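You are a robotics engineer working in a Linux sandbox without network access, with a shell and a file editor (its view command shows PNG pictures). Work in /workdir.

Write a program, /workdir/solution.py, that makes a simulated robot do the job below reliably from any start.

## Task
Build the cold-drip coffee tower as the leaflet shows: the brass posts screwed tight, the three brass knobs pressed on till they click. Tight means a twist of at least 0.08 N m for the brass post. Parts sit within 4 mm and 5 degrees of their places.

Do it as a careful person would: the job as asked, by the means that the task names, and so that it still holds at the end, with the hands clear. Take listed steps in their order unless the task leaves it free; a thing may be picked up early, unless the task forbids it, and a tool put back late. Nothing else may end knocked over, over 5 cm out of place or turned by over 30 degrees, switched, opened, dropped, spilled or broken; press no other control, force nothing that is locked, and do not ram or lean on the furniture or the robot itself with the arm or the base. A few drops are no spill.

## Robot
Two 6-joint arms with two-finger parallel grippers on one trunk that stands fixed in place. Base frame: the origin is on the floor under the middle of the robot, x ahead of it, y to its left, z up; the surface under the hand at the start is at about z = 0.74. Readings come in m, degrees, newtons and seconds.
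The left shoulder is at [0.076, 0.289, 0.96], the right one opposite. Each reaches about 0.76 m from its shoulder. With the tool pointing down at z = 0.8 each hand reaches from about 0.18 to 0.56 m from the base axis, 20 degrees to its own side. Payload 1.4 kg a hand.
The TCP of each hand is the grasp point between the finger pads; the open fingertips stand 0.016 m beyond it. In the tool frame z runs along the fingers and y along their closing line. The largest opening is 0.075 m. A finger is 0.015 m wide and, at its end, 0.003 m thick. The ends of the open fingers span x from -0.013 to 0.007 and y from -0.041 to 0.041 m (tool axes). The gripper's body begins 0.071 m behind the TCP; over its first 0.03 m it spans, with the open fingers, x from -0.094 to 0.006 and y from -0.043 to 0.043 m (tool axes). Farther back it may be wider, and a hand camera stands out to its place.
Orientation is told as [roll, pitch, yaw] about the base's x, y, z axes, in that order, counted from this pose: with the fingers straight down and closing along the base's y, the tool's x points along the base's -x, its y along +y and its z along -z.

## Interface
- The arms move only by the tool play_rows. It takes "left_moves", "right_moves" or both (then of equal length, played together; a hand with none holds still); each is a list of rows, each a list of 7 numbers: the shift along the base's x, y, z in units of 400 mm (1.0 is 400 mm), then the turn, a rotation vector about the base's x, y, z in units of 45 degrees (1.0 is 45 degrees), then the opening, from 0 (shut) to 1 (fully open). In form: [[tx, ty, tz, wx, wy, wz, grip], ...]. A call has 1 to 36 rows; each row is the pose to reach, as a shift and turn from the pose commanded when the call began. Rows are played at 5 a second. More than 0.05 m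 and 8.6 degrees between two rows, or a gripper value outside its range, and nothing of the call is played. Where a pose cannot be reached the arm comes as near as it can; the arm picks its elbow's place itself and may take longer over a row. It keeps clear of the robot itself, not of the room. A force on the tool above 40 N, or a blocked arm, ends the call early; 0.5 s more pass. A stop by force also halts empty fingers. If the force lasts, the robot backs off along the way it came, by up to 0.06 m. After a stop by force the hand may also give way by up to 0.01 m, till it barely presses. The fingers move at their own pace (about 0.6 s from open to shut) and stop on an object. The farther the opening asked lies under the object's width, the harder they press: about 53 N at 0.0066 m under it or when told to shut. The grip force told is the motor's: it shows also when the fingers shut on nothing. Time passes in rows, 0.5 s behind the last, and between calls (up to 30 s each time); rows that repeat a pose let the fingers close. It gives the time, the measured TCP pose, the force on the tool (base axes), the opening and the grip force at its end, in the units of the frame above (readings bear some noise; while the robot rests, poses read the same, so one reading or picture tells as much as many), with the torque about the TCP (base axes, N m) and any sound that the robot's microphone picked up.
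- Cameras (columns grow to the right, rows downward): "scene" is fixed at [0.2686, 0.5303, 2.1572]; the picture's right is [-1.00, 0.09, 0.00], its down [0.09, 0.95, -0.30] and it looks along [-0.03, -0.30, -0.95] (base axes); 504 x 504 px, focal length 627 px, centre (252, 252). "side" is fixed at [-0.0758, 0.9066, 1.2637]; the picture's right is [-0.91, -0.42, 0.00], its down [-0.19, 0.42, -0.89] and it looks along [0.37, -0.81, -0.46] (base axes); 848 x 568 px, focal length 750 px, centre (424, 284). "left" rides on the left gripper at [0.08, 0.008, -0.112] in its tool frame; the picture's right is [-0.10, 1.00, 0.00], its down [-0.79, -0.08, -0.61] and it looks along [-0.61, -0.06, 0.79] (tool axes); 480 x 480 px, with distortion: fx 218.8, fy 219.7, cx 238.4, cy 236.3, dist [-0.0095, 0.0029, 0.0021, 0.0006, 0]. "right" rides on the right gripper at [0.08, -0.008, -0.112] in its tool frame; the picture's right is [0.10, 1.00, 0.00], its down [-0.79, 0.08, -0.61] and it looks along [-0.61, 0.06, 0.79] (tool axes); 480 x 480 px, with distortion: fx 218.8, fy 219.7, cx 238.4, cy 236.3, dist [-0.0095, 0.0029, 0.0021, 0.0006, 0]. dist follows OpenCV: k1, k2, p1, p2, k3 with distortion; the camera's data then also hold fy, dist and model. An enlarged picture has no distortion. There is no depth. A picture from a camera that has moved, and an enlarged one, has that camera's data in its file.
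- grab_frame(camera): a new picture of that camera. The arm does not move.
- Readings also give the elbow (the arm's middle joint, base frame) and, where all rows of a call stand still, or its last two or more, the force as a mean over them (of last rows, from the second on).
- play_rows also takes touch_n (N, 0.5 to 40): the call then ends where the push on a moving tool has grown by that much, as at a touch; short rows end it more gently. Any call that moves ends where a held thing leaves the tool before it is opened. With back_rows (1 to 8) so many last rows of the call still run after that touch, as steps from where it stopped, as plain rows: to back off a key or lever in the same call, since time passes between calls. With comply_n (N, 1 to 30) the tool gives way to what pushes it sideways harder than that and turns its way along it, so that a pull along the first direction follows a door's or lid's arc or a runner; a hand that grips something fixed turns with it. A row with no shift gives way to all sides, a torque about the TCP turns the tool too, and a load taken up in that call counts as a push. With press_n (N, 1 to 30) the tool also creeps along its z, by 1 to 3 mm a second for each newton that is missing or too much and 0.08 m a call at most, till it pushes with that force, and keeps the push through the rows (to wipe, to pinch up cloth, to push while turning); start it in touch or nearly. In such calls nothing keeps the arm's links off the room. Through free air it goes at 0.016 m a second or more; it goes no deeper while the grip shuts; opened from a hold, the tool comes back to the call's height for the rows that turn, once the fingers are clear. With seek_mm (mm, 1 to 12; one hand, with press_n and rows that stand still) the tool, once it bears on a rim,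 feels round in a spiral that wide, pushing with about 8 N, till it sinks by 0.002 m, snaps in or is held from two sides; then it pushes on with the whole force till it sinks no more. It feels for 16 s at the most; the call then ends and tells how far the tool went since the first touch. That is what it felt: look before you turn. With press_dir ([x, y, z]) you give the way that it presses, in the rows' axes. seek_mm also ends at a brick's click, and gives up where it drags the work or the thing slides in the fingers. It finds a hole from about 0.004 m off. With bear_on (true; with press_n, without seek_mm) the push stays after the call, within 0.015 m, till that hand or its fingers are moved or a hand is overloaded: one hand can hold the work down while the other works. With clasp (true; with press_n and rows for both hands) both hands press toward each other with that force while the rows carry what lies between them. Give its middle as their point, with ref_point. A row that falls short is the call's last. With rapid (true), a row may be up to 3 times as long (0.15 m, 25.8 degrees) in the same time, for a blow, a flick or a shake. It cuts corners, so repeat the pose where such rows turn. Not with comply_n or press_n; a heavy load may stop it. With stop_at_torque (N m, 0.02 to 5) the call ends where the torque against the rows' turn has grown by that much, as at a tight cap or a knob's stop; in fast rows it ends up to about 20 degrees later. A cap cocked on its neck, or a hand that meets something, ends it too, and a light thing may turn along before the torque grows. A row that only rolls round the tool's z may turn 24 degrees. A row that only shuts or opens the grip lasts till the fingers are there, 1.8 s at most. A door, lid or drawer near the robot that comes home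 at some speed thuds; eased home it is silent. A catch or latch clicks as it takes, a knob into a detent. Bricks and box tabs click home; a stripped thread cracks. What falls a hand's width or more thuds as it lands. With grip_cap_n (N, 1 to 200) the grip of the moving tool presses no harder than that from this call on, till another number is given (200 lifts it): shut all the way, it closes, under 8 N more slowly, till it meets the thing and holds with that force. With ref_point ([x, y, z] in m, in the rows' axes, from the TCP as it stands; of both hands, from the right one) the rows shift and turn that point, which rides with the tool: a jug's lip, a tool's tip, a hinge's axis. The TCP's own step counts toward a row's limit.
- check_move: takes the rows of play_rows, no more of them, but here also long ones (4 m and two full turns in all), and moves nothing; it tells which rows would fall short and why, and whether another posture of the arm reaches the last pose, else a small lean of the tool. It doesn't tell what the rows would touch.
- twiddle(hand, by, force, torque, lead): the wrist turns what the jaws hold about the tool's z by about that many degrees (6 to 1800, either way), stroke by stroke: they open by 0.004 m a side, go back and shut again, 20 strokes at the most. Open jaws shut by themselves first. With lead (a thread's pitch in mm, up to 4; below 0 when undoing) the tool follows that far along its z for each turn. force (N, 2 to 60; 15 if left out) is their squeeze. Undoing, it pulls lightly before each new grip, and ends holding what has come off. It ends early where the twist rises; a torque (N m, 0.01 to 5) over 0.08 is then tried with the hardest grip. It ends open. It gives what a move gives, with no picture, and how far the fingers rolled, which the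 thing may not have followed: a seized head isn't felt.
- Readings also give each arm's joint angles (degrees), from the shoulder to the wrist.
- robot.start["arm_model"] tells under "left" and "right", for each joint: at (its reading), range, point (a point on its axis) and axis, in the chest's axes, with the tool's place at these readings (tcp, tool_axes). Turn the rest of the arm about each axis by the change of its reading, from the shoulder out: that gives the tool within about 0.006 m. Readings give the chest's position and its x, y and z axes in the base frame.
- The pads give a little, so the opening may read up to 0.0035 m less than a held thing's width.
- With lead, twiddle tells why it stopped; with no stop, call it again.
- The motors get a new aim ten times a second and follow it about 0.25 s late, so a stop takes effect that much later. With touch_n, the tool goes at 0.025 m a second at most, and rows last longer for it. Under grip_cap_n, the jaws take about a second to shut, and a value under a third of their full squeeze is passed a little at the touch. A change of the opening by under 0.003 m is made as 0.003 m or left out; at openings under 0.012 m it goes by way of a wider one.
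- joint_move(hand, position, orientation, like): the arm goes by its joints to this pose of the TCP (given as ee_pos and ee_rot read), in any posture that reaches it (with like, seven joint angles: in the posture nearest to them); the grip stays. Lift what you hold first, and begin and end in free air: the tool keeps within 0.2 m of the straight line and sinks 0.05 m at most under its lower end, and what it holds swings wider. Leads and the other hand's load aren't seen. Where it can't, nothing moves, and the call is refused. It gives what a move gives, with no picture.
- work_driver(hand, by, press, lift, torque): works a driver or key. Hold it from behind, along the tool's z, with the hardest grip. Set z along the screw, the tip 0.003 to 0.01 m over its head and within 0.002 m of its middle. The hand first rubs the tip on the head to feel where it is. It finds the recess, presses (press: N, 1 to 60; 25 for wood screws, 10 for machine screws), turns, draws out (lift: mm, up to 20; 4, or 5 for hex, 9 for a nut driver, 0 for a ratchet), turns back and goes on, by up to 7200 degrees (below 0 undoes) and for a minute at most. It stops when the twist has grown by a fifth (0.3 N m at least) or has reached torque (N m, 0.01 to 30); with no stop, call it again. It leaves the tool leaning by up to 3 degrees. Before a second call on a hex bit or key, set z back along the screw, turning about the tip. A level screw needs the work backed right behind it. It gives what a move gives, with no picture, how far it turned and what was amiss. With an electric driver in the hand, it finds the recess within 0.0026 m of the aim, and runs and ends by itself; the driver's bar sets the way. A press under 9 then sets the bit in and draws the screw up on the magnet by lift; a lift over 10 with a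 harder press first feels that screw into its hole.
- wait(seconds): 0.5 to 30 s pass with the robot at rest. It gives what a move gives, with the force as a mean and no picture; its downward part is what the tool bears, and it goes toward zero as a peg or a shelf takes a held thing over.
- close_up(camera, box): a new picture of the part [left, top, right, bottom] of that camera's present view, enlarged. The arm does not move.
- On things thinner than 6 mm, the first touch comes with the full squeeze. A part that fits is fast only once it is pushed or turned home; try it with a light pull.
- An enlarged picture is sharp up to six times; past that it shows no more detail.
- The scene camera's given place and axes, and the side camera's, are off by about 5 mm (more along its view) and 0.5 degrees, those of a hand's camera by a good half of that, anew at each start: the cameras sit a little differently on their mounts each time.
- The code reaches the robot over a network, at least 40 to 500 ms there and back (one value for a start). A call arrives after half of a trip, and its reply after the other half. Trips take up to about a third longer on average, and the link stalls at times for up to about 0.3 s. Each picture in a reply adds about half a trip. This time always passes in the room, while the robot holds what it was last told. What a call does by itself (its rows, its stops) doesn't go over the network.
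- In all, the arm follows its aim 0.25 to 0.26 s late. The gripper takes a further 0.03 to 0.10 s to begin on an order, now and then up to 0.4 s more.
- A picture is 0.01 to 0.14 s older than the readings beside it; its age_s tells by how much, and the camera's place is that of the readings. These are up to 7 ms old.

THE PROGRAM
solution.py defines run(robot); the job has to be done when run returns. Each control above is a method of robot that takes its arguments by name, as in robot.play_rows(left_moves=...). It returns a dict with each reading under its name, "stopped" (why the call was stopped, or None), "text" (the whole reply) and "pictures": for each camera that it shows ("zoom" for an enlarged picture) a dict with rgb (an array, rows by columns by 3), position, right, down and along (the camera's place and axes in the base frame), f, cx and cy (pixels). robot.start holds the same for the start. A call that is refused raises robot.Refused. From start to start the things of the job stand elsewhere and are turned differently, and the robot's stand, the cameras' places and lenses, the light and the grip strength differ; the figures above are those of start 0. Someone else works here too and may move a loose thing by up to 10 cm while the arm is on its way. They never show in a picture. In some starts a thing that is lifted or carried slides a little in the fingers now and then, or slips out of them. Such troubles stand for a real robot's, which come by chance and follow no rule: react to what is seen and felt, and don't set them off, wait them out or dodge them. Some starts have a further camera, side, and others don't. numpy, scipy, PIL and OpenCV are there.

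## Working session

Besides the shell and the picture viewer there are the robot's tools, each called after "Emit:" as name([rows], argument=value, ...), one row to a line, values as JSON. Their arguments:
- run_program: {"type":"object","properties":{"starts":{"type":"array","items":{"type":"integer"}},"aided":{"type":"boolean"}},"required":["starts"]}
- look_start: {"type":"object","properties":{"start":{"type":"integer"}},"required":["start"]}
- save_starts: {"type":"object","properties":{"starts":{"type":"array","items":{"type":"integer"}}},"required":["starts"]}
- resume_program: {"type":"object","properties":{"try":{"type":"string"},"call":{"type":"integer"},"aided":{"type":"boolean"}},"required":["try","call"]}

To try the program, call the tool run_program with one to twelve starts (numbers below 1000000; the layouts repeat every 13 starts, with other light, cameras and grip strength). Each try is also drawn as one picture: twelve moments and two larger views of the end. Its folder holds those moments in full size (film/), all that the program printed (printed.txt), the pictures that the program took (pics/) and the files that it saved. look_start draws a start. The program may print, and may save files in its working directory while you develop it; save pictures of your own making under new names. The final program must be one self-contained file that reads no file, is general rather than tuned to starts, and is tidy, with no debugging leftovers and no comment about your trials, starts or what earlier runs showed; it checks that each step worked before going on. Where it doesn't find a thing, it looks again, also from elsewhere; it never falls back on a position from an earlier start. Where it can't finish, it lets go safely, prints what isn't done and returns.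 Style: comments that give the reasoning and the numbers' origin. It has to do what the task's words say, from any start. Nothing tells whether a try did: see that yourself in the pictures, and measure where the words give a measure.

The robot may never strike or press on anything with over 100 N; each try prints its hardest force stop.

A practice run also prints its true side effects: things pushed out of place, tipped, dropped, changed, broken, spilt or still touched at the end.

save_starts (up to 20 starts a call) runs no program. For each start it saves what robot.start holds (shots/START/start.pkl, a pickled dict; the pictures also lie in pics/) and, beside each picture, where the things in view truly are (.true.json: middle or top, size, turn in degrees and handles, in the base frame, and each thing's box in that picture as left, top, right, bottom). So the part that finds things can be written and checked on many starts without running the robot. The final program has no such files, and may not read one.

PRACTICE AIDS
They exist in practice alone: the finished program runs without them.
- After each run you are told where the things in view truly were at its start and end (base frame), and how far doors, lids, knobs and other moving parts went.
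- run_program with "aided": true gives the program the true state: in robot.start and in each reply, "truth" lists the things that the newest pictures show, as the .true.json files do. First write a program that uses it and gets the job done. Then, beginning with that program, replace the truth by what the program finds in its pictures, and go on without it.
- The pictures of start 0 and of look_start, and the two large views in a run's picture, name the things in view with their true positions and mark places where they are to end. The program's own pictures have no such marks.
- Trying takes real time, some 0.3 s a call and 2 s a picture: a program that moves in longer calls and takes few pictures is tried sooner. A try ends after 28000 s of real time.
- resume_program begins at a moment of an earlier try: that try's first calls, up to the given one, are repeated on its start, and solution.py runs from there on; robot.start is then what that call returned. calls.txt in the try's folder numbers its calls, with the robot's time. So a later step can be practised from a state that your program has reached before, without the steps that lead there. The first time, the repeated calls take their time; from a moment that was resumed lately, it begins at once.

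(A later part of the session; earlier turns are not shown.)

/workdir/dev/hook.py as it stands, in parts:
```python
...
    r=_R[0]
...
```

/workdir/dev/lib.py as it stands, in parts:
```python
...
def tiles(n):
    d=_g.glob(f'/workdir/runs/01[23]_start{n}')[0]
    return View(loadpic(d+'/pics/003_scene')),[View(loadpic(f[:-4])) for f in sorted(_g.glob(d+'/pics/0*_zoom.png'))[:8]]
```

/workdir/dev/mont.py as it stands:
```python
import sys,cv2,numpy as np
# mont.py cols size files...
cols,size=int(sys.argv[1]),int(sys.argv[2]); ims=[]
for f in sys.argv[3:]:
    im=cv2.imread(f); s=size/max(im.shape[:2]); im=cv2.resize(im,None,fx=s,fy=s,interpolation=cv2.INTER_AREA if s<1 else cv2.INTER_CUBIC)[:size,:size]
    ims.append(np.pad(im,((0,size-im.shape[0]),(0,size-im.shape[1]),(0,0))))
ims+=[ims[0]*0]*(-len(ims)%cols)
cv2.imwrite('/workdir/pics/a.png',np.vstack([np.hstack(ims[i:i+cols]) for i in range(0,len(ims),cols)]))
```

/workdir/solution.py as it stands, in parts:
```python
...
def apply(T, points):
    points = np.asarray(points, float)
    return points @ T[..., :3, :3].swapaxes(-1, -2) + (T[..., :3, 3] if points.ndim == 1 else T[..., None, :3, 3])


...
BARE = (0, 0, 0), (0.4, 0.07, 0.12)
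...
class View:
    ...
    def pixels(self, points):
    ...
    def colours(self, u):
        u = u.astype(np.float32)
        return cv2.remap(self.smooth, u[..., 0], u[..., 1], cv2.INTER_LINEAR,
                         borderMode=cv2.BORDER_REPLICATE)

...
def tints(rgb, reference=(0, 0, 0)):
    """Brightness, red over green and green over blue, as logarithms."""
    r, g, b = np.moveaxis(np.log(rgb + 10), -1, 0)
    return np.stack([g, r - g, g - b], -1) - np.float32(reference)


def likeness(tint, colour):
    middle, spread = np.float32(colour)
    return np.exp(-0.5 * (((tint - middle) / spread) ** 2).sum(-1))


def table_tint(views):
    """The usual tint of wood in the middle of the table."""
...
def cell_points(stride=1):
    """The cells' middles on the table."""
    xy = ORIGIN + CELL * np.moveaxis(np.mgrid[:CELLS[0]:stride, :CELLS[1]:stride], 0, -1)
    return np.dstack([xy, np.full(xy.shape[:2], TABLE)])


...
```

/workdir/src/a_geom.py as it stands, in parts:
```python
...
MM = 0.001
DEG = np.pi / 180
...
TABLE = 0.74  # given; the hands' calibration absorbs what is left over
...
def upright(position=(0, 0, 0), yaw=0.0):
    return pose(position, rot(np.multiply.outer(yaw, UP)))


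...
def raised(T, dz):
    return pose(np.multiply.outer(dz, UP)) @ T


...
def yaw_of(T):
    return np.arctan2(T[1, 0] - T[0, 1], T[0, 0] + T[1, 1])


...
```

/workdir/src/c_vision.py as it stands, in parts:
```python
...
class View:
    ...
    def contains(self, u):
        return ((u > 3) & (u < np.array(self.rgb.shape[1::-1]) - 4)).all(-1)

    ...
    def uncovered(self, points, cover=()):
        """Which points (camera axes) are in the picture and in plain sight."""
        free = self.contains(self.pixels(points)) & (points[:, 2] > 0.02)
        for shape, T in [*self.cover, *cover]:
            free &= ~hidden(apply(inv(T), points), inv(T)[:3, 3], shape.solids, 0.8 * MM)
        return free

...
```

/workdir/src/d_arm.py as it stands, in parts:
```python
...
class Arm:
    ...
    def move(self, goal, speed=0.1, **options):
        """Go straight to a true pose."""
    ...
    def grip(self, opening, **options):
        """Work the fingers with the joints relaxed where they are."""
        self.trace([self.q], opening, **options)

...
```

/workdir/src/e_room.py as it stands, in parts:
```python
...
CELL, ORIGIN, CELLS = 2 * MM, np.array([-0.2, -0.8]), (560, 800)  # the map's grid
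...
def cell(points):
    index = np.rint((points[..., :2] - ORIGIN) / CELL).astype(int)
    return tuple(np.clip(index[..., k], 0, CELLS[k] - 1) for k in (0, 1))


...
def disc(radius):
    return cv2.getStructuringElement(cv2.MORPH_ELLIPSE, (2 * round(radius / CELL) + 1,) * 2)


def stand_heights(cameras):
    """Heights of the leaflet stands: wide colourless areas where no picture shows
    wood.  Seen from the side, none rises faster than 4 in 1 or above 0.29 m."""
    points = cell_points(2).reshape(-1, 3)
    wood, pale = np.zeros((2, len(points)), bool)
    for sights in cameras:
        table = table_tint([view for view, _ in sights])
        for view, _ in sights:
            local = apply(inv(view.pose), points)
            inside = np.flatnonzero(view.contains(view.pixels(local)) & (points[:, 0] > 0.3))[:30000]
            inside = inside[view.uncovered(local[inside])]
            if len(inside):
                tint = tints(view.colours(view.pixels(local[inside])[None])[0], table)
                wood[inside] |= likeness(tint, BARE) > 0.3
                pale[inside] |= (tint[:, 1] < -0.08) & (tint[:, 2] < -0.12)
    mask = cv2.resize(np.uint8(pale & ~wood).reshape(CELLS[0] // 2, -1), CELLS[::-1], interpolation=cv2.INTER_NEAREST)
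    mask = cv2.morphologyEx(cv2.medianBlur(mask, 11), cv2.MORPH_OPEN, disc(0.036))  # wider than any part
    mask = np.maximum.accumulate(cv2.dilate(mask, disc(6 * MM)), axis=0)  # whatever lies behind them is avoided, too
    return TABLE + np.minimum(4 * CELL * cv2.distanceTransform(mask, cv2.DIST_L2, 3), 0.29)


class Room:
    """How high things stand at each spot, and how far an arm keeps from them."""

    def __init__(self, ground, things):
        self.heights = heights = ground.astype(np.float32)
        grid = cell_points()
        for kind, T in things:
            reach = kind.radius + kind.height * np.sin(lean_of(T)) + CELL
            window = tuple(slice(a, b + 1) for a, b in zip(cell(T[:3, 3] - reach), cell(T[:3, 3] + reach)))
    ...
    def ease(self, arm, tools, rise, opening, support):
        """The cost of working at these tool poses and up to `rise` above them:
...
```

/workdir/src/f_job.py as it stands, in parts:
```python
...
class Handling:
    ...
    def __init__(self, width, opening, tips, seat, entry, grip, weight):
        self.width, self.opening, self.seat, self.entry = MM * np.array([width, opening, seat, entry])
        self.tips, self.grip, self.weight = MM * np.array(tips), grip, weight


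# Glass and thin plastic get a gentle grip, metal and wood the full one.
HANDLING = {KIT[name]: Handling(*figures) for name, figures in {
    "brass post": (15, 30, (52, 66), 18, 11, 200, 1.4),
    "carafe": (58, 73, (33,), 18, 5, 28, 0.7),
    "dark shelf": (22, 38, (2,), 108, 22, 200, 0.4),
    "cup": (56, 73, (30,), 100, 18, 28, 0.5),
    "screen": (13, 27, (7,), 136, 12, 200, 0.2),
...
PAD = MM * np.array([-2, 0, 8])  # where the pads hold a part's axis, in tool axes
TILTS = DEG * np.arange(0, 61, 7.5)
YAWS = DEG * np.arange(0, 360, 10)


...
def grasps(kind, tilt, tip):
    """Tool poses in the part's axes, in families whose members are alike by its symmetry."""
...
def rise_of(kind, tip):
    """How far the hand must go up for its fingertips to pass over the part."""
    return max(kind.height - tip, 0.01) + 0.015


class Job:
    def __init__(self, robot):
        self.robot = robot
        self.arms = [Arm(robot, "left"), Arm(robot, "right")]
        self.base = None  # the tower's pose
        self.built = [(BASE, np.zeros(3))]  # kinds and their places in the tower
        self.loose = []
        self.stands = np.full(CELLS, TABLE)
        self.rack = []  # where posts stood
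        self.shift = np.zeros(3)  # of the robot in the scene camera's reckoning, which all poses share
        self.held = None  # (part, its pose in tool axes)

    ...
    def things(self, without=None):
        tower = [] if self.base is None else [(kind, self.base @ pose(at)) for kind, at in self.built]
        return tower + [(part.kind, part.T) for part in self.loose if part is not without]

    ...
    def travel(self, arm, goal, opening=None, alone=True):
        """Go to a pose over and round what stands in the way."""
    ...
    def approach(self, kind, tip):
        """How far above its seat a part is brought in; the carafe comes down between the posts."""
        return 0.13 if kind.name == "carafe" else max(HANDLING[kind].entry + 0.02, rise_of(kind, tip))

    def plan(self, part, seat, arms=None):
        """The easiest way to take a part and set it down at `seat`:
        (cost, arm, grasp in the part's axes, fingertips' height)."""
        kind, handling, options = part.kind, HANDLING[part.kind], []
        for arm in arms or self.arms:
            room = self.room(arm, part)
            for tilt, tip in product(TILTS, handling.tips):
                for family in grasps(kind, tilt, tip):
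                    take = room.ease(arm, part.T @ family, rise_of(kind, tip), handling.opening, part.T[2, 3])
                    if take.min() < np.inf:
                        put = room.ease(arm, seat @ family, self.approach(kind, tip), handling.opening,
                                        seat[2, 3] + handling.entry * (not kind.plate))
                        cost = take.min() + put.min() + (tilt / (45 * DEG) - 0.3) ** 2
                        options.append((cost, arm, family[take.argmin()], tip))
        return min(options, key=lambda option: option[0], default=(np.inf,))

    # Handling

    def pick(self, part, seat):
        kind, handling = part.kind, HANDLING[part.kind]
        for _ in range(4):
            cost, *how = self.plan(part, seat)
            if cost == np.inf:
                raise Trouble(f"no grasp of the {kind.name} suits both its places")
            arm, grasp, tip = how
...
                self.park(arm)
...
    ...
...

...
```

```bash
            LOG('PICK', kind.name, arm.side, 'cost %.2f tilt %.0f tip %.0f' % (cost, lean_of(grasp @ pose(rotation=DOWN)) / DEG, tip * 1e3), part.T[:3, 3] * 1e3)
            rise = rise_of(kind, tip)
            self.travel(arm, raised(part.T @ grasp, rise), handling.opening)
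            T = self.locate(arm, part)
            if T is None:
                self.park(arm)
                self.sort_out([self.scene_sights(), *map(self.hand_sights, self.arms)], self.lacking())
                raise Trouble(f"the {kind.name} is not where it was")
            moved, part.T = apart(T, part.T), levelled(T, part.T[2, 3])
            if moved < 8 * MM:
                break
        goal = T @ grasp
        arm.settle(raised(goal, rise), PAD, 1.5 * MM, tries=3)
        arm.move(goal, 0.06)
        LOG('  settle', arm.settle(goal, PAD, 1.0 * MM, height=0.7, tries=6) * 1e3)
        arm.grip(0, grip_cap_n=handling.grip)
        STATUS(arm, '  gripped')
        if abs(arm.width - handling.width) > 5 * MM:
            raise Trouble(f"the fingers did not get the {kind.name}")
        # The closing pads bring the part to their middle.
        H = inv(arm.tool()) @ T
        H[1, 3] = inv(grasp)[1, 3]
        self.held, arm.load = (part, H), handling.weight
        arm.move(raised(arm.tool(), rise), 0.05)
        STATUS(arm, '  lifted')
        return arm, tip

    def insert(self, arm, tip, at):
        """Bring the held part to its place `at` in the tower."""
        part, H = self.held
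        kind, handling = part.kind, HANDLING[part.kind]
        turns = DEG * np.array([0, 120, 240]) if kind.plate else YAWS
        seats = self.base @ upright(at, turns)
        cost = self.room(arm, part).ease(arm, seats @ inv(H), self.approach(kind, tip), handling.opening,
                                         seats[0, 2, 3] + handling.entry * (not kind.plate))
        if cost.min() == np.inf:
            raise Trouble(f"the {kind.name} cannot be set in as it is held")
        seat = upright(at, turns[cost.argmin()])
        self.travel(arm, raised(self.base @ seat @ inv(H), self.approach(kind, tip)))
        if kind.name == "carafe":
            self.sight_tower(arm, at + 0.1 * UP)
        arm.move(raised(self.base @ seat @ inv(self.held[1]), handling.entry + 7 * MM), 0.06)
        for k, (out, side) in enumerate(((0, 0), (0, 0), (1, 0), (-1, 0), (0, 1), (0, -1), (2, 0), (-2, 0), (1, 1), (-1, -1), (1, -1), (-1, 1))):
            _, tower = self.sight_tower(arm, at)
            H = self.held[1]
            goal = tower @ seat @ inv(H)
            ahead = yaw_of(goal @ pose(rotation=DOWN))
            aim = pose(1.4 * MM * (out * heading(ahead) + side * heading(ahead + 90 * DEG))) @ goal
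            # The last millimetres go by the shoulder alone: one joint cannot stray from its arc.
            arc = arm.jacobian(arm.q, H[:3, 3])[:3, 1]
            e = arm.settle(pose(2.5 * MM * arc / arc[2]) @ raised(aim, handling.entry), H[:3, 3], lever=0.06 if kind.plate else 0.005)

            def over():
                return (apply(arm.tool(), H[:3, 3]) - apply(goal, H[:3, 3]))
            before = over()
            arm.trace([arm.q + np.eye(6)[1] * s * (handling.entry - 5 * MM - before[2]) / arc[2] for s in (0.4, 0.7, 1)])
            mid = over()
            if over()[2] < handling.entry - 2.5 * MM:
                arm.move(raised(goal, -1.5 * MM), 0.04)
            LOG(f'  try {k} settle {e * 1e3:.1f} before', before * 1e3, 'dip', mid * 1e3, 'end', over() * 1e3)
            STATUS(arm, '   ')
            if over()[2] < min(handling.entry - 3 * MM, {BRASS_POST: 6.5 * MM, KNOB: 5 * MM}.get(kind, 3 * MM)):
                return goal
            arm.move(raised(goal, handling.entry + 5 * MM), 0.04)
        raise Trouble(f"the {kind.name} does not go in")

    def press(self, arm, goal):
        q = arm.q
        for push in (8, 14, 20, 26, 32):
            arm.trace([q] * 2, push=push)
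            STATUS(arm, f'  push {push} z {(arm.tool()[2, 3] - goal[2, 3]) * 1e3:.1f}')
            if "click" in arm.reply["text"]:
                break

    def let_go(self, arm, tip):
        part, _ = self.held
        arm.load, self.held = 0.0, None
        arm.grip(HANDLING[part.kind].opening)
        arm.move(raised(arm.tool(), rise_of(part.kind, tip)), 0.06)

    def inspect(self, arm, kind, at):
        """The part's pose in the tower as the hand's camera sees it."""
        view, tower = self.sight_tower(arm, at + kind.height / 2 * UP, [(kind, self.base @ pose(at))])
        cover = [(self.tower_shape(), inv(view.pose) @ tower)]
        fit = view.find(kind.shape, inv(view.pose) @ tower @ pose(at), 8 * MM, leeway_of(kind, 2 * MM, 3 * MM, 2 * DEG), cover)
        SNAP(view, [(kind.shape, fit.T, cover)], f'inspect {fit.score:.2f}')
        LOG('INSPECT', kind.name, round(fit.score, 2), fit.count, offset(tower @ pose(at), view.pose @ fit.T) * U6)

    def tighten(self, part, at):
        """Screw a standing brass post down, clockwise, stroke by stroke."""
        opening, options = HANDLING[BRASS_POST].opening, []
        for arm in self.arms:
            room, post = self.room(arm, part), levelled(self.base @ pose(at))
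            post = upright(post[:3, 3], arm.bearing(post[:3, 3]) + np.pi)
            for tilt in TILTS:
                family = grasps(BRASS_POST, tilt, 0.062)[0]
                easy = room.ease(arm, post @ family, 0.065, opening, TABLE) < 2
                runs = np.flatnonzero(np.diff(np.r_[0, easy, 0])).reshape(-1, 2)
                options += [(min(b - a, 19) - 8 * abs(tilt - 10 * DEG) + (arm is self.last), arm, tilt, yaw_of(post) + YAWS[[b - 1, a]])
                            for a, b in runs if b - a > 3]
        if not options:
            raise Trouble("neither hand can turn the brass post")
        _, arm, tilt, (first, last) = max(options, key=lambda option: option[0])
        LOG('TIGHTEN', arm.side, tilt / DEG, (first - last) / DEG)
        grasp, total = grasps(BRASS_POST, tilt, 0.062)[0][0], 0.0

        def at_post(tower, yaw):
            return upright(apply(tower, at + 2 * MM * UP), yaw) @ grasp
        self.travel(arm, raised(at_post(self.base, first), 0.065), opening)
        _, tower = self.sight_tower(arm, at + 0.03 * UP, [(BRASS_POST, self.base @ pose(at))])
        arm.settle(raised(at_post(tower, first), 0.065), PAD, 1.5 * MM, tries=3)
        arm.move(at_post(tower, first), 0.06)
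        steps = np.linspace(0, last - first, 2 + int((first - last) / (7.5 * DEG)))[1:]
        tight = False
        while total < 2400 * DEG:
            _, tower = self.sight_tower(arm, at + 0.03 * UP, [(BRASS_POST, self.base @ pose(at))])
            arm.settle(at_post(tower, first), PAD, 1.0 * MM, tries=5)
            arm.grip(0, grip_cap_n=30)
            start, centre = arm.tool(), apply(arm.tool(), PAD)
            path = arm.solve(raised(turned(start, centre, steps), steps / (2 * np.pi) * MM))[0]
            arm.trace(path, push=1.0)
            total += first - last
            STATUS(arm, f'  stroke {total / DEG:.0f} lag {(arm.command - arm.q) / DEG}')
            if arm.moment[2] > 0.13 or total > 1300 * DEG:
                arm.send([arm.command], grip_cap_n=45)
                arm.trace(arm.solve(turned(arm.tool(), centre, DEG * np.array([-2, -4])))[0], push=1.0)
                STATUS(arm, f'  proof lag {(arm.command - arm.q) / DEG}')
                tight = arm.moment[2] > 0.18
            arm.grip(opening)
            if tight:
                break
            arm.trace(arm.solve(at_post(tower, np.linspace(last, first, 2 + len(steps) // 2)[1:]))[0], rapid=True)
        arm.move(raised(arm.tool(), 0.065), 0.06)
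        if not tight:
            raise Trouble("the brass post does not get tight")
        return arm

    def fit_part(self, kind, at):
        seat = self.base @ pose(at)
        parts = [part for part in self.loose if part.kind is kind]
        if not parts:
            raise Trouble(f"no {kind.name} is to be seen")
        part = min(parts, key=lambda part: self.plan(part, seat)[0])
        arm, tip = self.pick(part, seat)
        goal = self.insert(arm, tip, at)
        if kind is KNOB:
            self.press(arm, goal)
        self.let_go(arm, tip)
        part.T, self.last = self.base @ pose(at), arm
        if kind is BRASS_POST:
            self.inspect(arm, kind, at)
            arm = self.tighten(part, at)
        self.loose.remove(part)
        self.inspect(arm, kind, at)
        self.built.append((kind, at))

    def build(self):
        for kind, handling in HANDLING.items():
            while kind in self.lacking():
                CHECKPOINT(self, f'{len(self.built):02d}')
                places = (CORNERS if kind.count > 1 else np.zeros((1, 3))) + handling.seat * UP
                places = [at for at in places if not any(other is kind and norm(at - used) < MM for other, used in self.built)]
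                # The far corner first, so that the hand need not reach over a finished one.
                self.fit_part(kind, max(places, key=lambda at: apply(self.base, at)[0]))
        for arm in self.arms:
            self.park(arm)
E
cat > dev/hook.py <<'E'


# ---- development hooks (not part of the final program)
import pickle, time, os, functools, traceback, sys
np.set_printoptions(precision=2,suppress=True,linewidth=220,legacy='1.25')
U6=np.array([1e3]*3+[1/DEG]*3)
SHAPES={k:v.shape for k,v in KIT.items()}
_N=[0]; _R=[None]
def LOG(*a):
    r=_R[0]
    if r is None: return
    with open('log.txt','a') as f: print(f'[{r.n} {r.t:.0f}]',*a,file=f)
def STATUS(arm,tag=''):
    r=arm.reply; LOG(tag,'F',np.array(r.get(arm.side+'_mean force',r[arm.side+'_wrist_force'])),'M',arm.moment,'w %.1f g %.0f'%(arm.width*1e3,r[arm.side+'_grip_force']))
def overlay(view,items,k=1):
    im=cv2.resize(view.rgb[:,:,::-1],None,fx=k,fy=k,interpolation=cv2.INTER_CUBIC) if k!=1 else view.rgb[:,:,::-1].copy()
    for (shape,T,cover),col in zip(items,[(0,255,0),(255,0,255),(255,255,0),(0,0,255)]*9):
        P,W,u,n=view.edges(shape,T,cover)
        for p in u: cv2.circle(im,tuple(np.rint(((p+.5)*k-.5)*4).astype(int).tolist()),2,col,-1,cv2.LINE_AA,2)
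    return im
def SNAP(view,items,name):
    if _R[0] is None: return
    os.makedirs('dbg',exist_ok=True); n=_R[0].n
    im=overlay(view,items); cv2.putText(im,f'{n} {name}',(3,14),0,.45,(0,0,255),1)
    f=f'dbg/{n:04d}'
    while os.path.exists(f+'.jpg'): f+='b'
    cv2.imwrite(f+'.jpg',im)
    pickle.dump((view.pose,[(T,) for _,T,_ in items],name),open(f+'.pkl','wb'))
def DUMP(job,name,x): pickle.dump(x,open(name+'.pkl','wb'))
class Proxy:
    def __init__(s,robot,n=0): s.r=robot; s.n=n; s.start=robot.start; s.Refused=robot.Refused; s.t=robot.start['time']; _R[0]=s
    def __getattr__(s,k):
        f=getattr(s.r,k)
        def g(**kw):
            s.n+=1; r=f(**kw); s.t=r.get('time',s.t)
            if r.get('stopped'): LOG('!! STOPPED',k,r['stopped'])
            for key in r:
                if not key.startswith(('left','right','chest')) and key not in('time','stopped','text','pictures','truth','arm_model'): LOG('!! KEY',key,r[key])
            return r
        return g
def _enc(x):
    if isinstance(x,Kind): return ('KIND',x.name)
    if isinstance(x,Part): return ('PART',x.kind.name,x.T,{k:v for k,v in x.__dict__.items() if k not in('kind','T')})
    if isinstance(x,(list,tuple)): return type(x)(map(_enc,x))
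    return x
def _dec(x):
    if isinstance(x,tuple) and x and isinstance(x[0],str) and x[0]=='KIND': return KIT[x[1]]
    if isinstance(x,tuple) and x and isinstance(x[0],str) and x[0]=='PART':
        p=Part(KIT[x[1]],x[2]); p.__dict__.update(x[3]); return p
    if isinstance(x,(list,tuple)): return type(x)(map(_dec,x))
    return x
def CHECKPOINT(job,name):
    if _R[0] is None: return
    st={k:_enc(v) for k,v in job.__dict__.items() if k in('base','built','loose','rack','shift','area')}; st['stands']=job.stands.astype(np.float16)
    arms=[{k:v for k,v in a.__dict__.items() if k not in('robot','reply','lens')} for a in job.arms]
    if not os.path.exists('first.pkl'): pickle.dump(job.robot.start,open('first.pkl','wb'))
    pickle.dump((job.robot.n,st,arms),open(f'ck{name}_{job.robot.n}.pkl','wb')); LOG('==== checkpoint',name)
def RESTORE(robot,path):
    n,st,arms=pickle.load(open(path,'rb')); first=pickle.load(open(os.path.dirname(path)+'/first.pkl','rb'))
    if robot is None:
        class p: pass
    else: p=Proxy(robot,n)
    p.start=first; job=Job(p)
    job.__dict__.update({k:_dec(v) for k,v in st.items()}); job.stands=job.stands.astype(float).round(3)
    for a,d in zip(job.arms,arms): a.__dict__.update(d)
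    return job
E
cat > dev/main.py <<'E'


def run(robot):
    ck=open('/workdir/dev/resume.txt').read().strip() if robot.start['time']>1 else None
    try:
        if ck: job=RESTORE(robot,ck)
        else:
            job=Job(Proxy(robot)); job.get_ready()
        job.build(); print('DONE',job.robot.t)
    except Exception as e:
        LOG(traceback.format_exc()); print('FAILED at',len(job.built),repr(e)[:200])
E
cat > mk.sh <<'E'
#!/bin/bash
cd /workdir; cat src/[a-f]_*.py dev/hook.py ${1:-dev/main.py} > solution.py; python3 -c "import solution"
E
./mk.sh
cat > dev/plan_all.py <<'E'
exec(open('/workdir/dev/lib.py').read())
import sys
class R: pass
for n in map(int,sys.argv[1:]):
    r=R(); r.start=pickle.load(open(f'shots/{n%13}/start.pkl','rb')); job=Job(r)
    full,ts=tiles(26+n); S=[(v,PATCHES[v.uncovered(apply(inv(v.pose),PATCHES))]) for v in ts]
    job.sort_out([S],{BASE:1,**job.lacking()}); job.stands=stand_heights([S]); job.shift=(job.base[:3,3]-dict(truth(n))['base'][:3,3])
    job.rack=[p.T[:3,3] for p in job.loose if p.kind.floor>TABLE]
    H=job.room(job.arms[0]).heights; cv2.imwrite(f'/tmp/m{n:02d}.png',cv2.applyColorMap(np.uint8(np.clip((H[100:520,80:720]-.74)/.3,0,1)**.5*255),cv2.COLORMAP_JET)[::-1,::-1])
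    out=[]; t0=time.time()
    for kind,h in HANDLING.items():
        for at in sorted((CORNERS if kind.count>1 else np.zeros((1,3)))+h.seat*UP,key=lambda at:-apply(job.base,at)[0]):
            ps=[(job.plan(p,job.base@pose(at)),p) for p in job.loose if p.kind is kind]
            if ps:
                pl,p=min(ps,key=lambda x:x[0][0]); job.loose.remove(p)
                out.append(f"{kind.name[:2]+kind.name[-2:]}:"+(f"{pl[1].side[0]}{lean_of(pl[2]@pose(rotation=DOWN))/DEG:.0f}/{pl[0]:.1f}" if pl[0]<np.inf else 'XXXX'))
            job.built.append((kind,at))
    print(n,' '.join(out),'%.0fs'%(time.time()-t0))
E
python3 dev/plan_all.py 0 1 2 3 4 5 6 & python3 dev/plan_all.py 7 8 9 10 11 12 > /tmp/o2; wait; cat /tmp/o2; python3 dev/mont.py 4 390 /tmp/m??.png
```

```text
0 brst:r23/0.2 brst:r30/0.4 brst:l15/0.3 cafe:r0/1.0 dalf:l23/0.2 cuup:r15/0.3 scen:l45/2.4 blst:r38/2.1 blst:r45/2.2 blst:r45/2.4 palf:l30/0.4 knob:r23/0.2 knob:r30/0.4 knob:XXXX tank:r23/0.3 liid:r23/0.4 6s
1 brst:l23/0.2 brst:l15/0.2 brst:l15/0.1 cafe:XXXX dalf:l23/0.2 cuup:r30/0.5 scen:r23/0.1 blst:l23/0.3 blst:l23/0.2 blst:l23/0.3 palf:l30/0.5 knob:r30/0.4 knob:r30/0.3 knob:r30/0.4 tank:r30/0.4 liid:r38/0.4 6s
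2 brst:r30/0.3 brst:l30/0.3 brst:l15/0.1 cafe:r30/1.1 dalf:l23/0.3 cuup:r23/0.3 scen:r23/0.1 blst:r30/0.3 blst:r30/0.4 blst:l23/0.2 palf:l30/0.3 knob:l30/0.3 knob:r23/0.4 knob:r38/0.7 tank:r30/0.4 liid:r30/0.4 6s
3 brst:l30/0.3 brst:l15/0.2 brst:l15/0.1 cafe:l38/5.2 dalf:l30/0.3 cuup:r30/0.4 scen:r30/0.4 blst:l30/0.4 blst:l23/0.3 blst:l23/0.3 palf:l30/0.3 knob:l30/0.4 knob:l23/0.2 knob:r30/0.3 tank:l38/0.6 liid:l45/0.6 6s
4 brst:r23/0.2 brst:l15/0.2 brst:l23/0.2 cafe:r30/1.6 dalf:l23/0.2 cuup:r23/0.2 scen:r30/0.2 blst:r30/0.3 blst:l30/0.3 blst:r30/0.3 palf:l30/0.3 knob:r23/0.2 knob:r23/0.2 knob:l38/0.5 tank:r30/0.3 liid:r30/0.3 6s
5 brst:r30/0.3 brst:l15/0.2 brst:l23/0.2 cafe:r30/0.8 dalf:l37/0.6 cuup:r15/0.2 scen:r15/0.1 blst:r30/0.3 blst:l23/0.2 blst:r30/0.3 palf:l30/0.4 knob:r30/0.2 knob:r23/0.2 knob:r23/0.2 tank:r30/0.4 liid:r30/0.3 6s
6 brst:r23/0.2 brst:l15/0.2 brst:l15/0.2 cafe:r30/0.8 dalf:l15/0.2 cuup:r15/0.2 scen:l23/0.2 blst:r23/0.3 blst:r23/0.3 blst:r30/0.3 palf:l23/0.4 knob:r23/0.2 knob:l30/0.3 knob:r15/0.2 tank:r30/0.3 liid:r30/0.5 7s
7 brst:r23/0.2 brst:r23/0.2 brst:l23/0.2 cafe:r30/1.3 dalf:l30/0.3 cuup:r15/0.3 scen:r15/0.1 blst:r23/0.2 blst:r23/0.3 blst:r23/0.2 palf:l38/0.6 knob:r23/0.2 knob:r15/0.4 knob:l30/1.6 tank:r38/0.6 liid:r30/0.3 7s
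8 brst:l38/0.5 brst:l23/0.1 brst:l23/0.2 cafe:r38/4.5 dalf:l38/0.8 cuup:r23/0.2 scen:r23/0.2 blst:r45/0.7 blst:l30/0.3 blst:l30/0.3 palf:l38/0.7 knob:r38/0.4 knob:r30/0.5 knob:r38/0.7 tank:r38/0.5 liid:r38/0.4 5s
9 brst:l45/0.7 brst:l23/0.2 cafe:r30/1.0 dalf:l30/0.7 cuup:r30/0.3 scen:r30/0.3 blst:r45/0.6 blst:l30/0.3 blst:l38/0.7 palf:l45/0.7 knob:r45/0.6 knob:r38/0.5 knob:l52/1.4 tank:r38/0.5 liid:r45/0.6 4s
10 brst:l30/0.3 brst:l15/0.2 brst:l15/0.1 cafe:XXXX dalf:l30/0.5 cuup:r60/2.4 scen:l30/0.2 blst:l30/0.3 blst:l23/0.3 blst:l23/0.2 palf:l38/0.8 knob:l45/0.6 knob:r52/1.6 knob:XXXX tank:r45/0.9 liid:r52/1.0 5s
11 brst:l15/0.2 brst:l15/0.2 brst:l15/0.1 cafe:l30/1.2 dalf:l15/0.1 cuup:l38/0.6 scen:r38/0.5 blst:l23/0.3 blst:l23/0.3 blst:l23/0.3 palf:l23/0.4 knob:l23/0.2 knob:l23/0.2 knob:r38/0.5 tank:r52/1.0 liid:l45/0.6 6s
12 brst:r23/0.2 brst:r30/0.3 brst:l23/0.1 cafe:r30/0.9 dalf:l23/0.3 cuup:r23/0.3 scen:r30/0.2 blst:r30/0.3 blst:r30/0.3 blst:l23/0.3 palf:l30/0.5 knob:r30/0.2 knob:r23/0.2 knob:r38/0.9 tank:r30/0.4 liid:r30/0.4 6s
```

View /workdir/pics/a.png

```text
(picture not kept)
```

```bash
cd /workdir; ls src dev | tr '\n' ' '; wc -l src/* solution.py
cat > dev/an20.py <<'E'
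exec(open('/workdir/dev/lib.py').read())
for n in range(26,39):
    full,ts=tiles(n); tab=table_tint(ts)
    P=cell_points(2)[50:260,40:360]; loc=apply(inv(full.pose),P.reshape(-1,3)).reshape(P.shape)
    c=full.colours(full.pixels(loc)); t=tints(c,tab)
    im=c[:,:,::-1].astype(np.uint8); m=np.dstack([np.clip(-t[...,2]*600,0,255),likeness(t,BARE)*255,np.clip(-t[...,1]*900,0,255)]).astype(np.uint8)
    cv2.imwrite(f'/tmp/m{n-26:02d}.png',np.vstack([im[::-1,::-1][:150],m[::-1,::-1][:150]])); print(n,tab)
E
python3 dev/an20.py; python3 dev/mont.py 4 320 /tmp/m0[0-7].png
```

```text
dev: an1.py an10.py an11.py an12.py an13.py an14.py an15.py an16.py an17.py an18.py an19.py an2.py an3.py an4.py an5.py an6.py an7.py an8.py an9.py ba.pkl common.py exp1.py exp2.py exp3.py exp4.py exp5.py exp6.py exp7.py hook.py kin0.py lib.py main.py mont.py plan_all.py poses1.pkl shapefit.py vis0.py  src: a_geom.py b_shapes.py c_vision.py c_vsurvey.py d_arm.py e_room.py f_job.py    105 src/a_geom.py
   207 src/b_shapes.py
   179 src/c_vision.py
   118 src/c_vsurvey.py
   242 src/d_arm.py
   134 src/e_room.py
   462 src/f_job.py
  1524 solution.py
  2971 total
26 [5.36 0.17 0.26]
27 [5.13 0.27 0.33]
28 [5.22 0.19 0.3 ]
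29 [5.18 0.16 0.26]
30 [5.17 0.19 0.31]
31 [5.11 0.22 0.34]
32 [5.14 0.25 0.35]
33 [5.15 0.22 0.32]
34 [5.18 0.18 0.31]
35 [5.06 0.2  0.28]
36 [5.1  0.21 0.26]
37 [5.15 0.15 0.19]
38 [5.12 0.21 0.27]
```

View /workdir/pics/a.png

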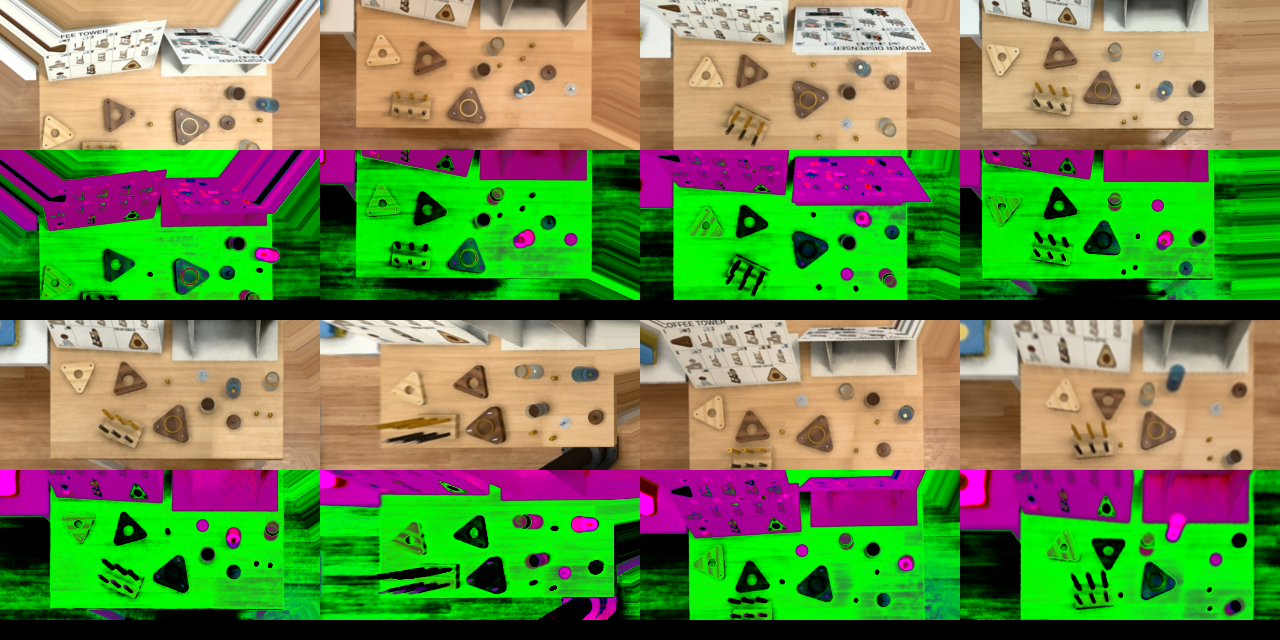

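```bash
cd /workdir; python3 - <<'E'
s=open('src/e_room.py').read()
a=s.index('    points = cell_points(2).reshape'); b=s.index('class Room:')
s=s[:a]+'''    grid = cell_points(2)
    wood, pale = np.zeros((2, *grid.shape[:2]), bool)
    for sights in cameras:
        table = table_tint([view for view, _ in sights])
        for view, _ in sights:
            points = apply(inv(view.pose), grid)
            u = view.pixels(points)
            tint, seen = tints(view.colours(u), table), view.contains(u) & (grid[..., 0] > 0.3)
            seen[seen] = view.uncovered(points[seen])
            wood |= seen & (likeness(tint, BARE) > 0.3)
            pale |= seen & (tint[..., 1] < -0.06) & (tint[..., 2] < -0.1)
    mask = cv2.medianBlur(cv2.resize(np.uint8(pale & ~wood), CELLS[::-1], interpolation=cv2.INTER_NEAREST), 7)
    _, labels, sizes, _ = cv2.connectedComponentsWithStats(mask)
    mask &= sizes[labels, cv2.CC_STAT_WIDTH] > 0.16 / CELL  # wider than any part
    mask = np.maximum.accumulate(mask, axis=0)  # what lies behind them is avoided, too
    mask = cv2.dilate(cv2.morphologyEx(mask, cv2.MORPH_OPEN, disc(0.04)), disc(4 * MM))
    return TABLE + np.minimum(4 * CELL * cv2.distanceTransform(mask, cv2.DIST_L2, 3), 0.29)


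'''+s[b:]
open('src/e_room.py','w').write(s)
s=open('src/f_job.py').read()
s=s.replace("TILTS = DEG * np.arange(0, 61, 7.5)","TILTS = DEG * np.arange(-22.5, 61, 7.5)")
s=s.replace("        self.tips, self.grip, self.weight = MM * np.array(tips), grip, weight\n","        self.tips, self.grip, self.weight = MM * np.array(tips), grip, weight\n        self.release = self.width + 9 * MM\n")
a=s.index('    def plan(self'); b=s.index('    # Handling\n')
s=s[:a]+'''    def options(self, part):
        """All ways to take a part: (cost, arm, room, fingertips' height, family of grasps, its easiest)."""
        kind, handling, found = part.kind, HANDLING[part.kind], []
        for arm in self.arms:
            room = self.room(arm, part)
            for tilt, tip in product(TILTS, handling.tips):
                for family in grasps(kind, tilt, tip):
                    cost = room.ease(arm, part.T @ family, rise_of(kind, tip), handling.opening, part.T[2, 3])
                    cost += (tilt / (45 * DEG) - 0.3) ** 2
                    found.append((cost.min(), arm, room, tip, family, family[cost.argmin()]))
        return found

    def plan(self, part, seat):
        """The easiest way to bring a part toward `seat`: (cost, arm, grasp in the part's
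        axes, fingertips' height, a spot to put it down and take it anew, or None)."""
        kind, handling, options = part.kind, HANDLING[part.kind], self.options(part)
        support = seat[2, 3] + handling.entry * (not kind.plate)
        puts = [room.ease(arm, seat @ family, self.approach(kind, tip), handling.release, support).min()
                for _, arm, room, tip, family, _ in options]
        plans = [(take + put, arm, grasp, tip, None) for (take, arm, _, tip, _, grasp), put in zip(options, puts)]
        if min(plan[0] for plan in plans) > 2 and len(spots := self.free_spots(part)):
            there = [room.ease(arm, spots[:, None] @ family, rise_of(kind, tip), handling.opening, TABLE).min(1)
                     if min(take, put) < 4 else np.full(len(spots), np.inf)
                     for (take, arm, room, tip, family, _), put in zip(options, puts)]
            onward = np.min([cost + put for cost, put in zip(there, puts)], axis=0) + 1.5  # for the extra handling
            plans += [(take + min(cost + onward), arm, grasp, tip, spots[np.argmin(cost + onward)])
                      for (take, arm, _, tip, _, grasp), cost in zip(options, there)]
        return min(plans, key=lambda plan: plan[0])

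    def free_spots(self, part):
        """Poses on bare table, well apart, amid the places where the parts stood."""
        grid = cell_points(5).reshape(-1, 3)
        grid = grid[(grid[:, :2] @ self.area[:, :2].T + self.area[:, 2]).max(1) < -part.kind.radius / 2]
        bare = np.uint8(self.room(self.arms[0], part).heights < TABLE + MM)
        free = CELL * cv2.distanceTransform(bare, cv2.DIST_L2, 3)[cell(grid)] - part.kind.radius
        spots = []
        while len(spots) < 14 and free.max() > 0.015:
            spots.append(grid[free.argmax()])
            free[norm(grid - spots[-1], axis=1) < 0.06] = 0
        return upright(np.reshape(spots, (-1, 3)), yaw_of(part.T))

'''+s[b:]
s=s.replace('''            arm, grasp, tip = how
''','''            arm, grasp, tip, spot = how
''').replace('''        STATUS(arm, '  lifted')
        return arm, tip
''','''        STATUS(arm, '  lifted')
        return arm, tip, spot

    def set_down(self, arm, tip, spot):
        part, H = self.held
        kind = part.kind
        spots = spot @ upright(yaw=CORNER_TURNS if kind.plate else YAWS)
        cost = self.room(arm, part).ease(arm, spots @ inv(H), rise_of(kind, tip), HANDLING[kind].release, TABLE)
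        part.T = spots[cost.argmin()]
        self.travel(arm, raised(part.T @ inv(H), rise_of(kind, tip)))
        arm.move(raised(part.T @ inv(H), 5 * MM), 0.06)
        arm.move(raised(part.T @ inv(H), -4 * MM), 0.02)
        self.let_go(arm, tip)
''')
s=s.replace("turns = DEG * np.array([0, 120, 240]) if kind.plate else YAWS","turns = CORNER_TURNS if kind.plate else YAWS")
s=s.replace("YAWS = DEG * np.arange(0, 360, 10)\n","YAWS, CORNER_TURNS = DEG * np.arange(0, 360, 10), DEG * np.arange(0, 360, 120)\n")
s=s.replace("seats @ inv(H), self.approach(kind, tip), handling.opening,","seats @ inv(H), self.approach(kind, tip), handling.release,")
s=s.replace("arm.grip(HANDLING[part.kind].opening)","arm.grip(HANDLING[part.kind].release)")
s=s.replace('''        arm, tip = self.pick(part, seat)
''','''        arm, tip, spot = self.pick(part, seat)
        while spot is not None:
            self.set_down(arm, tip, spot)
            arm, tip, spot = self.pick(part, seat)
''')
s=s.replace('''        DUMP(self, 'cams\'''','''        self.area = ConvexHull([T[:2, 3] for _, T in self.things()]).equations
        DUMP(self, 'cams\'''')
s=s.replace("        self.held = None  # (part","        self.area = None  # bounds of what is surely table\n        self.held = None  # (part")
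open('src/f_job.py','w').write(s)
s=open('dev/plan_all.py').read()
s=s.replace("    H=job.room","    job.area=ConvexHull([T[:2,3] for _,T in job.things()]).equations\n    H=job.room").replace("/{pl[0]:.1f}\"","/{pl[0]:.1f}{'' if pl[4] is None else 'STAGE'}\"").replace("out.append(f","(pl[0]>1) and out.append(f")
open('dev/plan_all.py','w').write(s)
E
./mk.sh; python3 dev/plan_all.py 0 1 2 3 4 5 6 & python3 dev/plan_all.py 7 8 9 10 11 12 > /tmp/o2; wait; cat /tmp/o2; python3 - <<'E'
import cv2,numpy as np,glob
ims=[cv2.resize(cv2.imread(f),None,fx=.4,fy=.4) for f in sorted(glob.glob('/tmp/m??.png'))]; ims+=[ims[0]*0]*2
cv2.imwrite('/workdir/pics/a.png',np.vstack([np.hstack(ims[i:i+5]) for i in (0,5,10)]))
E
```

```text
0 cafe:r0/1.0 scen:r8/1.0 blst:r38/2.1 blst:r45/2.2 blst:l23/1.9 knob:r15/1.6 13s
1 cafe:r45/3.0STAGE 8s
2 cafe:r30/1.0 8s
3 cafe:r45/3.0STAGE 8s
4  8s
5  8s
6  8s
7 cafe:r30/1.2 knob:l30/1.6 9s
8 cafe:r38/2.6STAGE 7s
9 knob:l52/1.4 6s
10 cafe:r45/3.0STAGE cuup:r60/2.3 knob:r52/1.6 knob:XXXX 8s
11 cafe:l30/1.2 7s
12  8s
```

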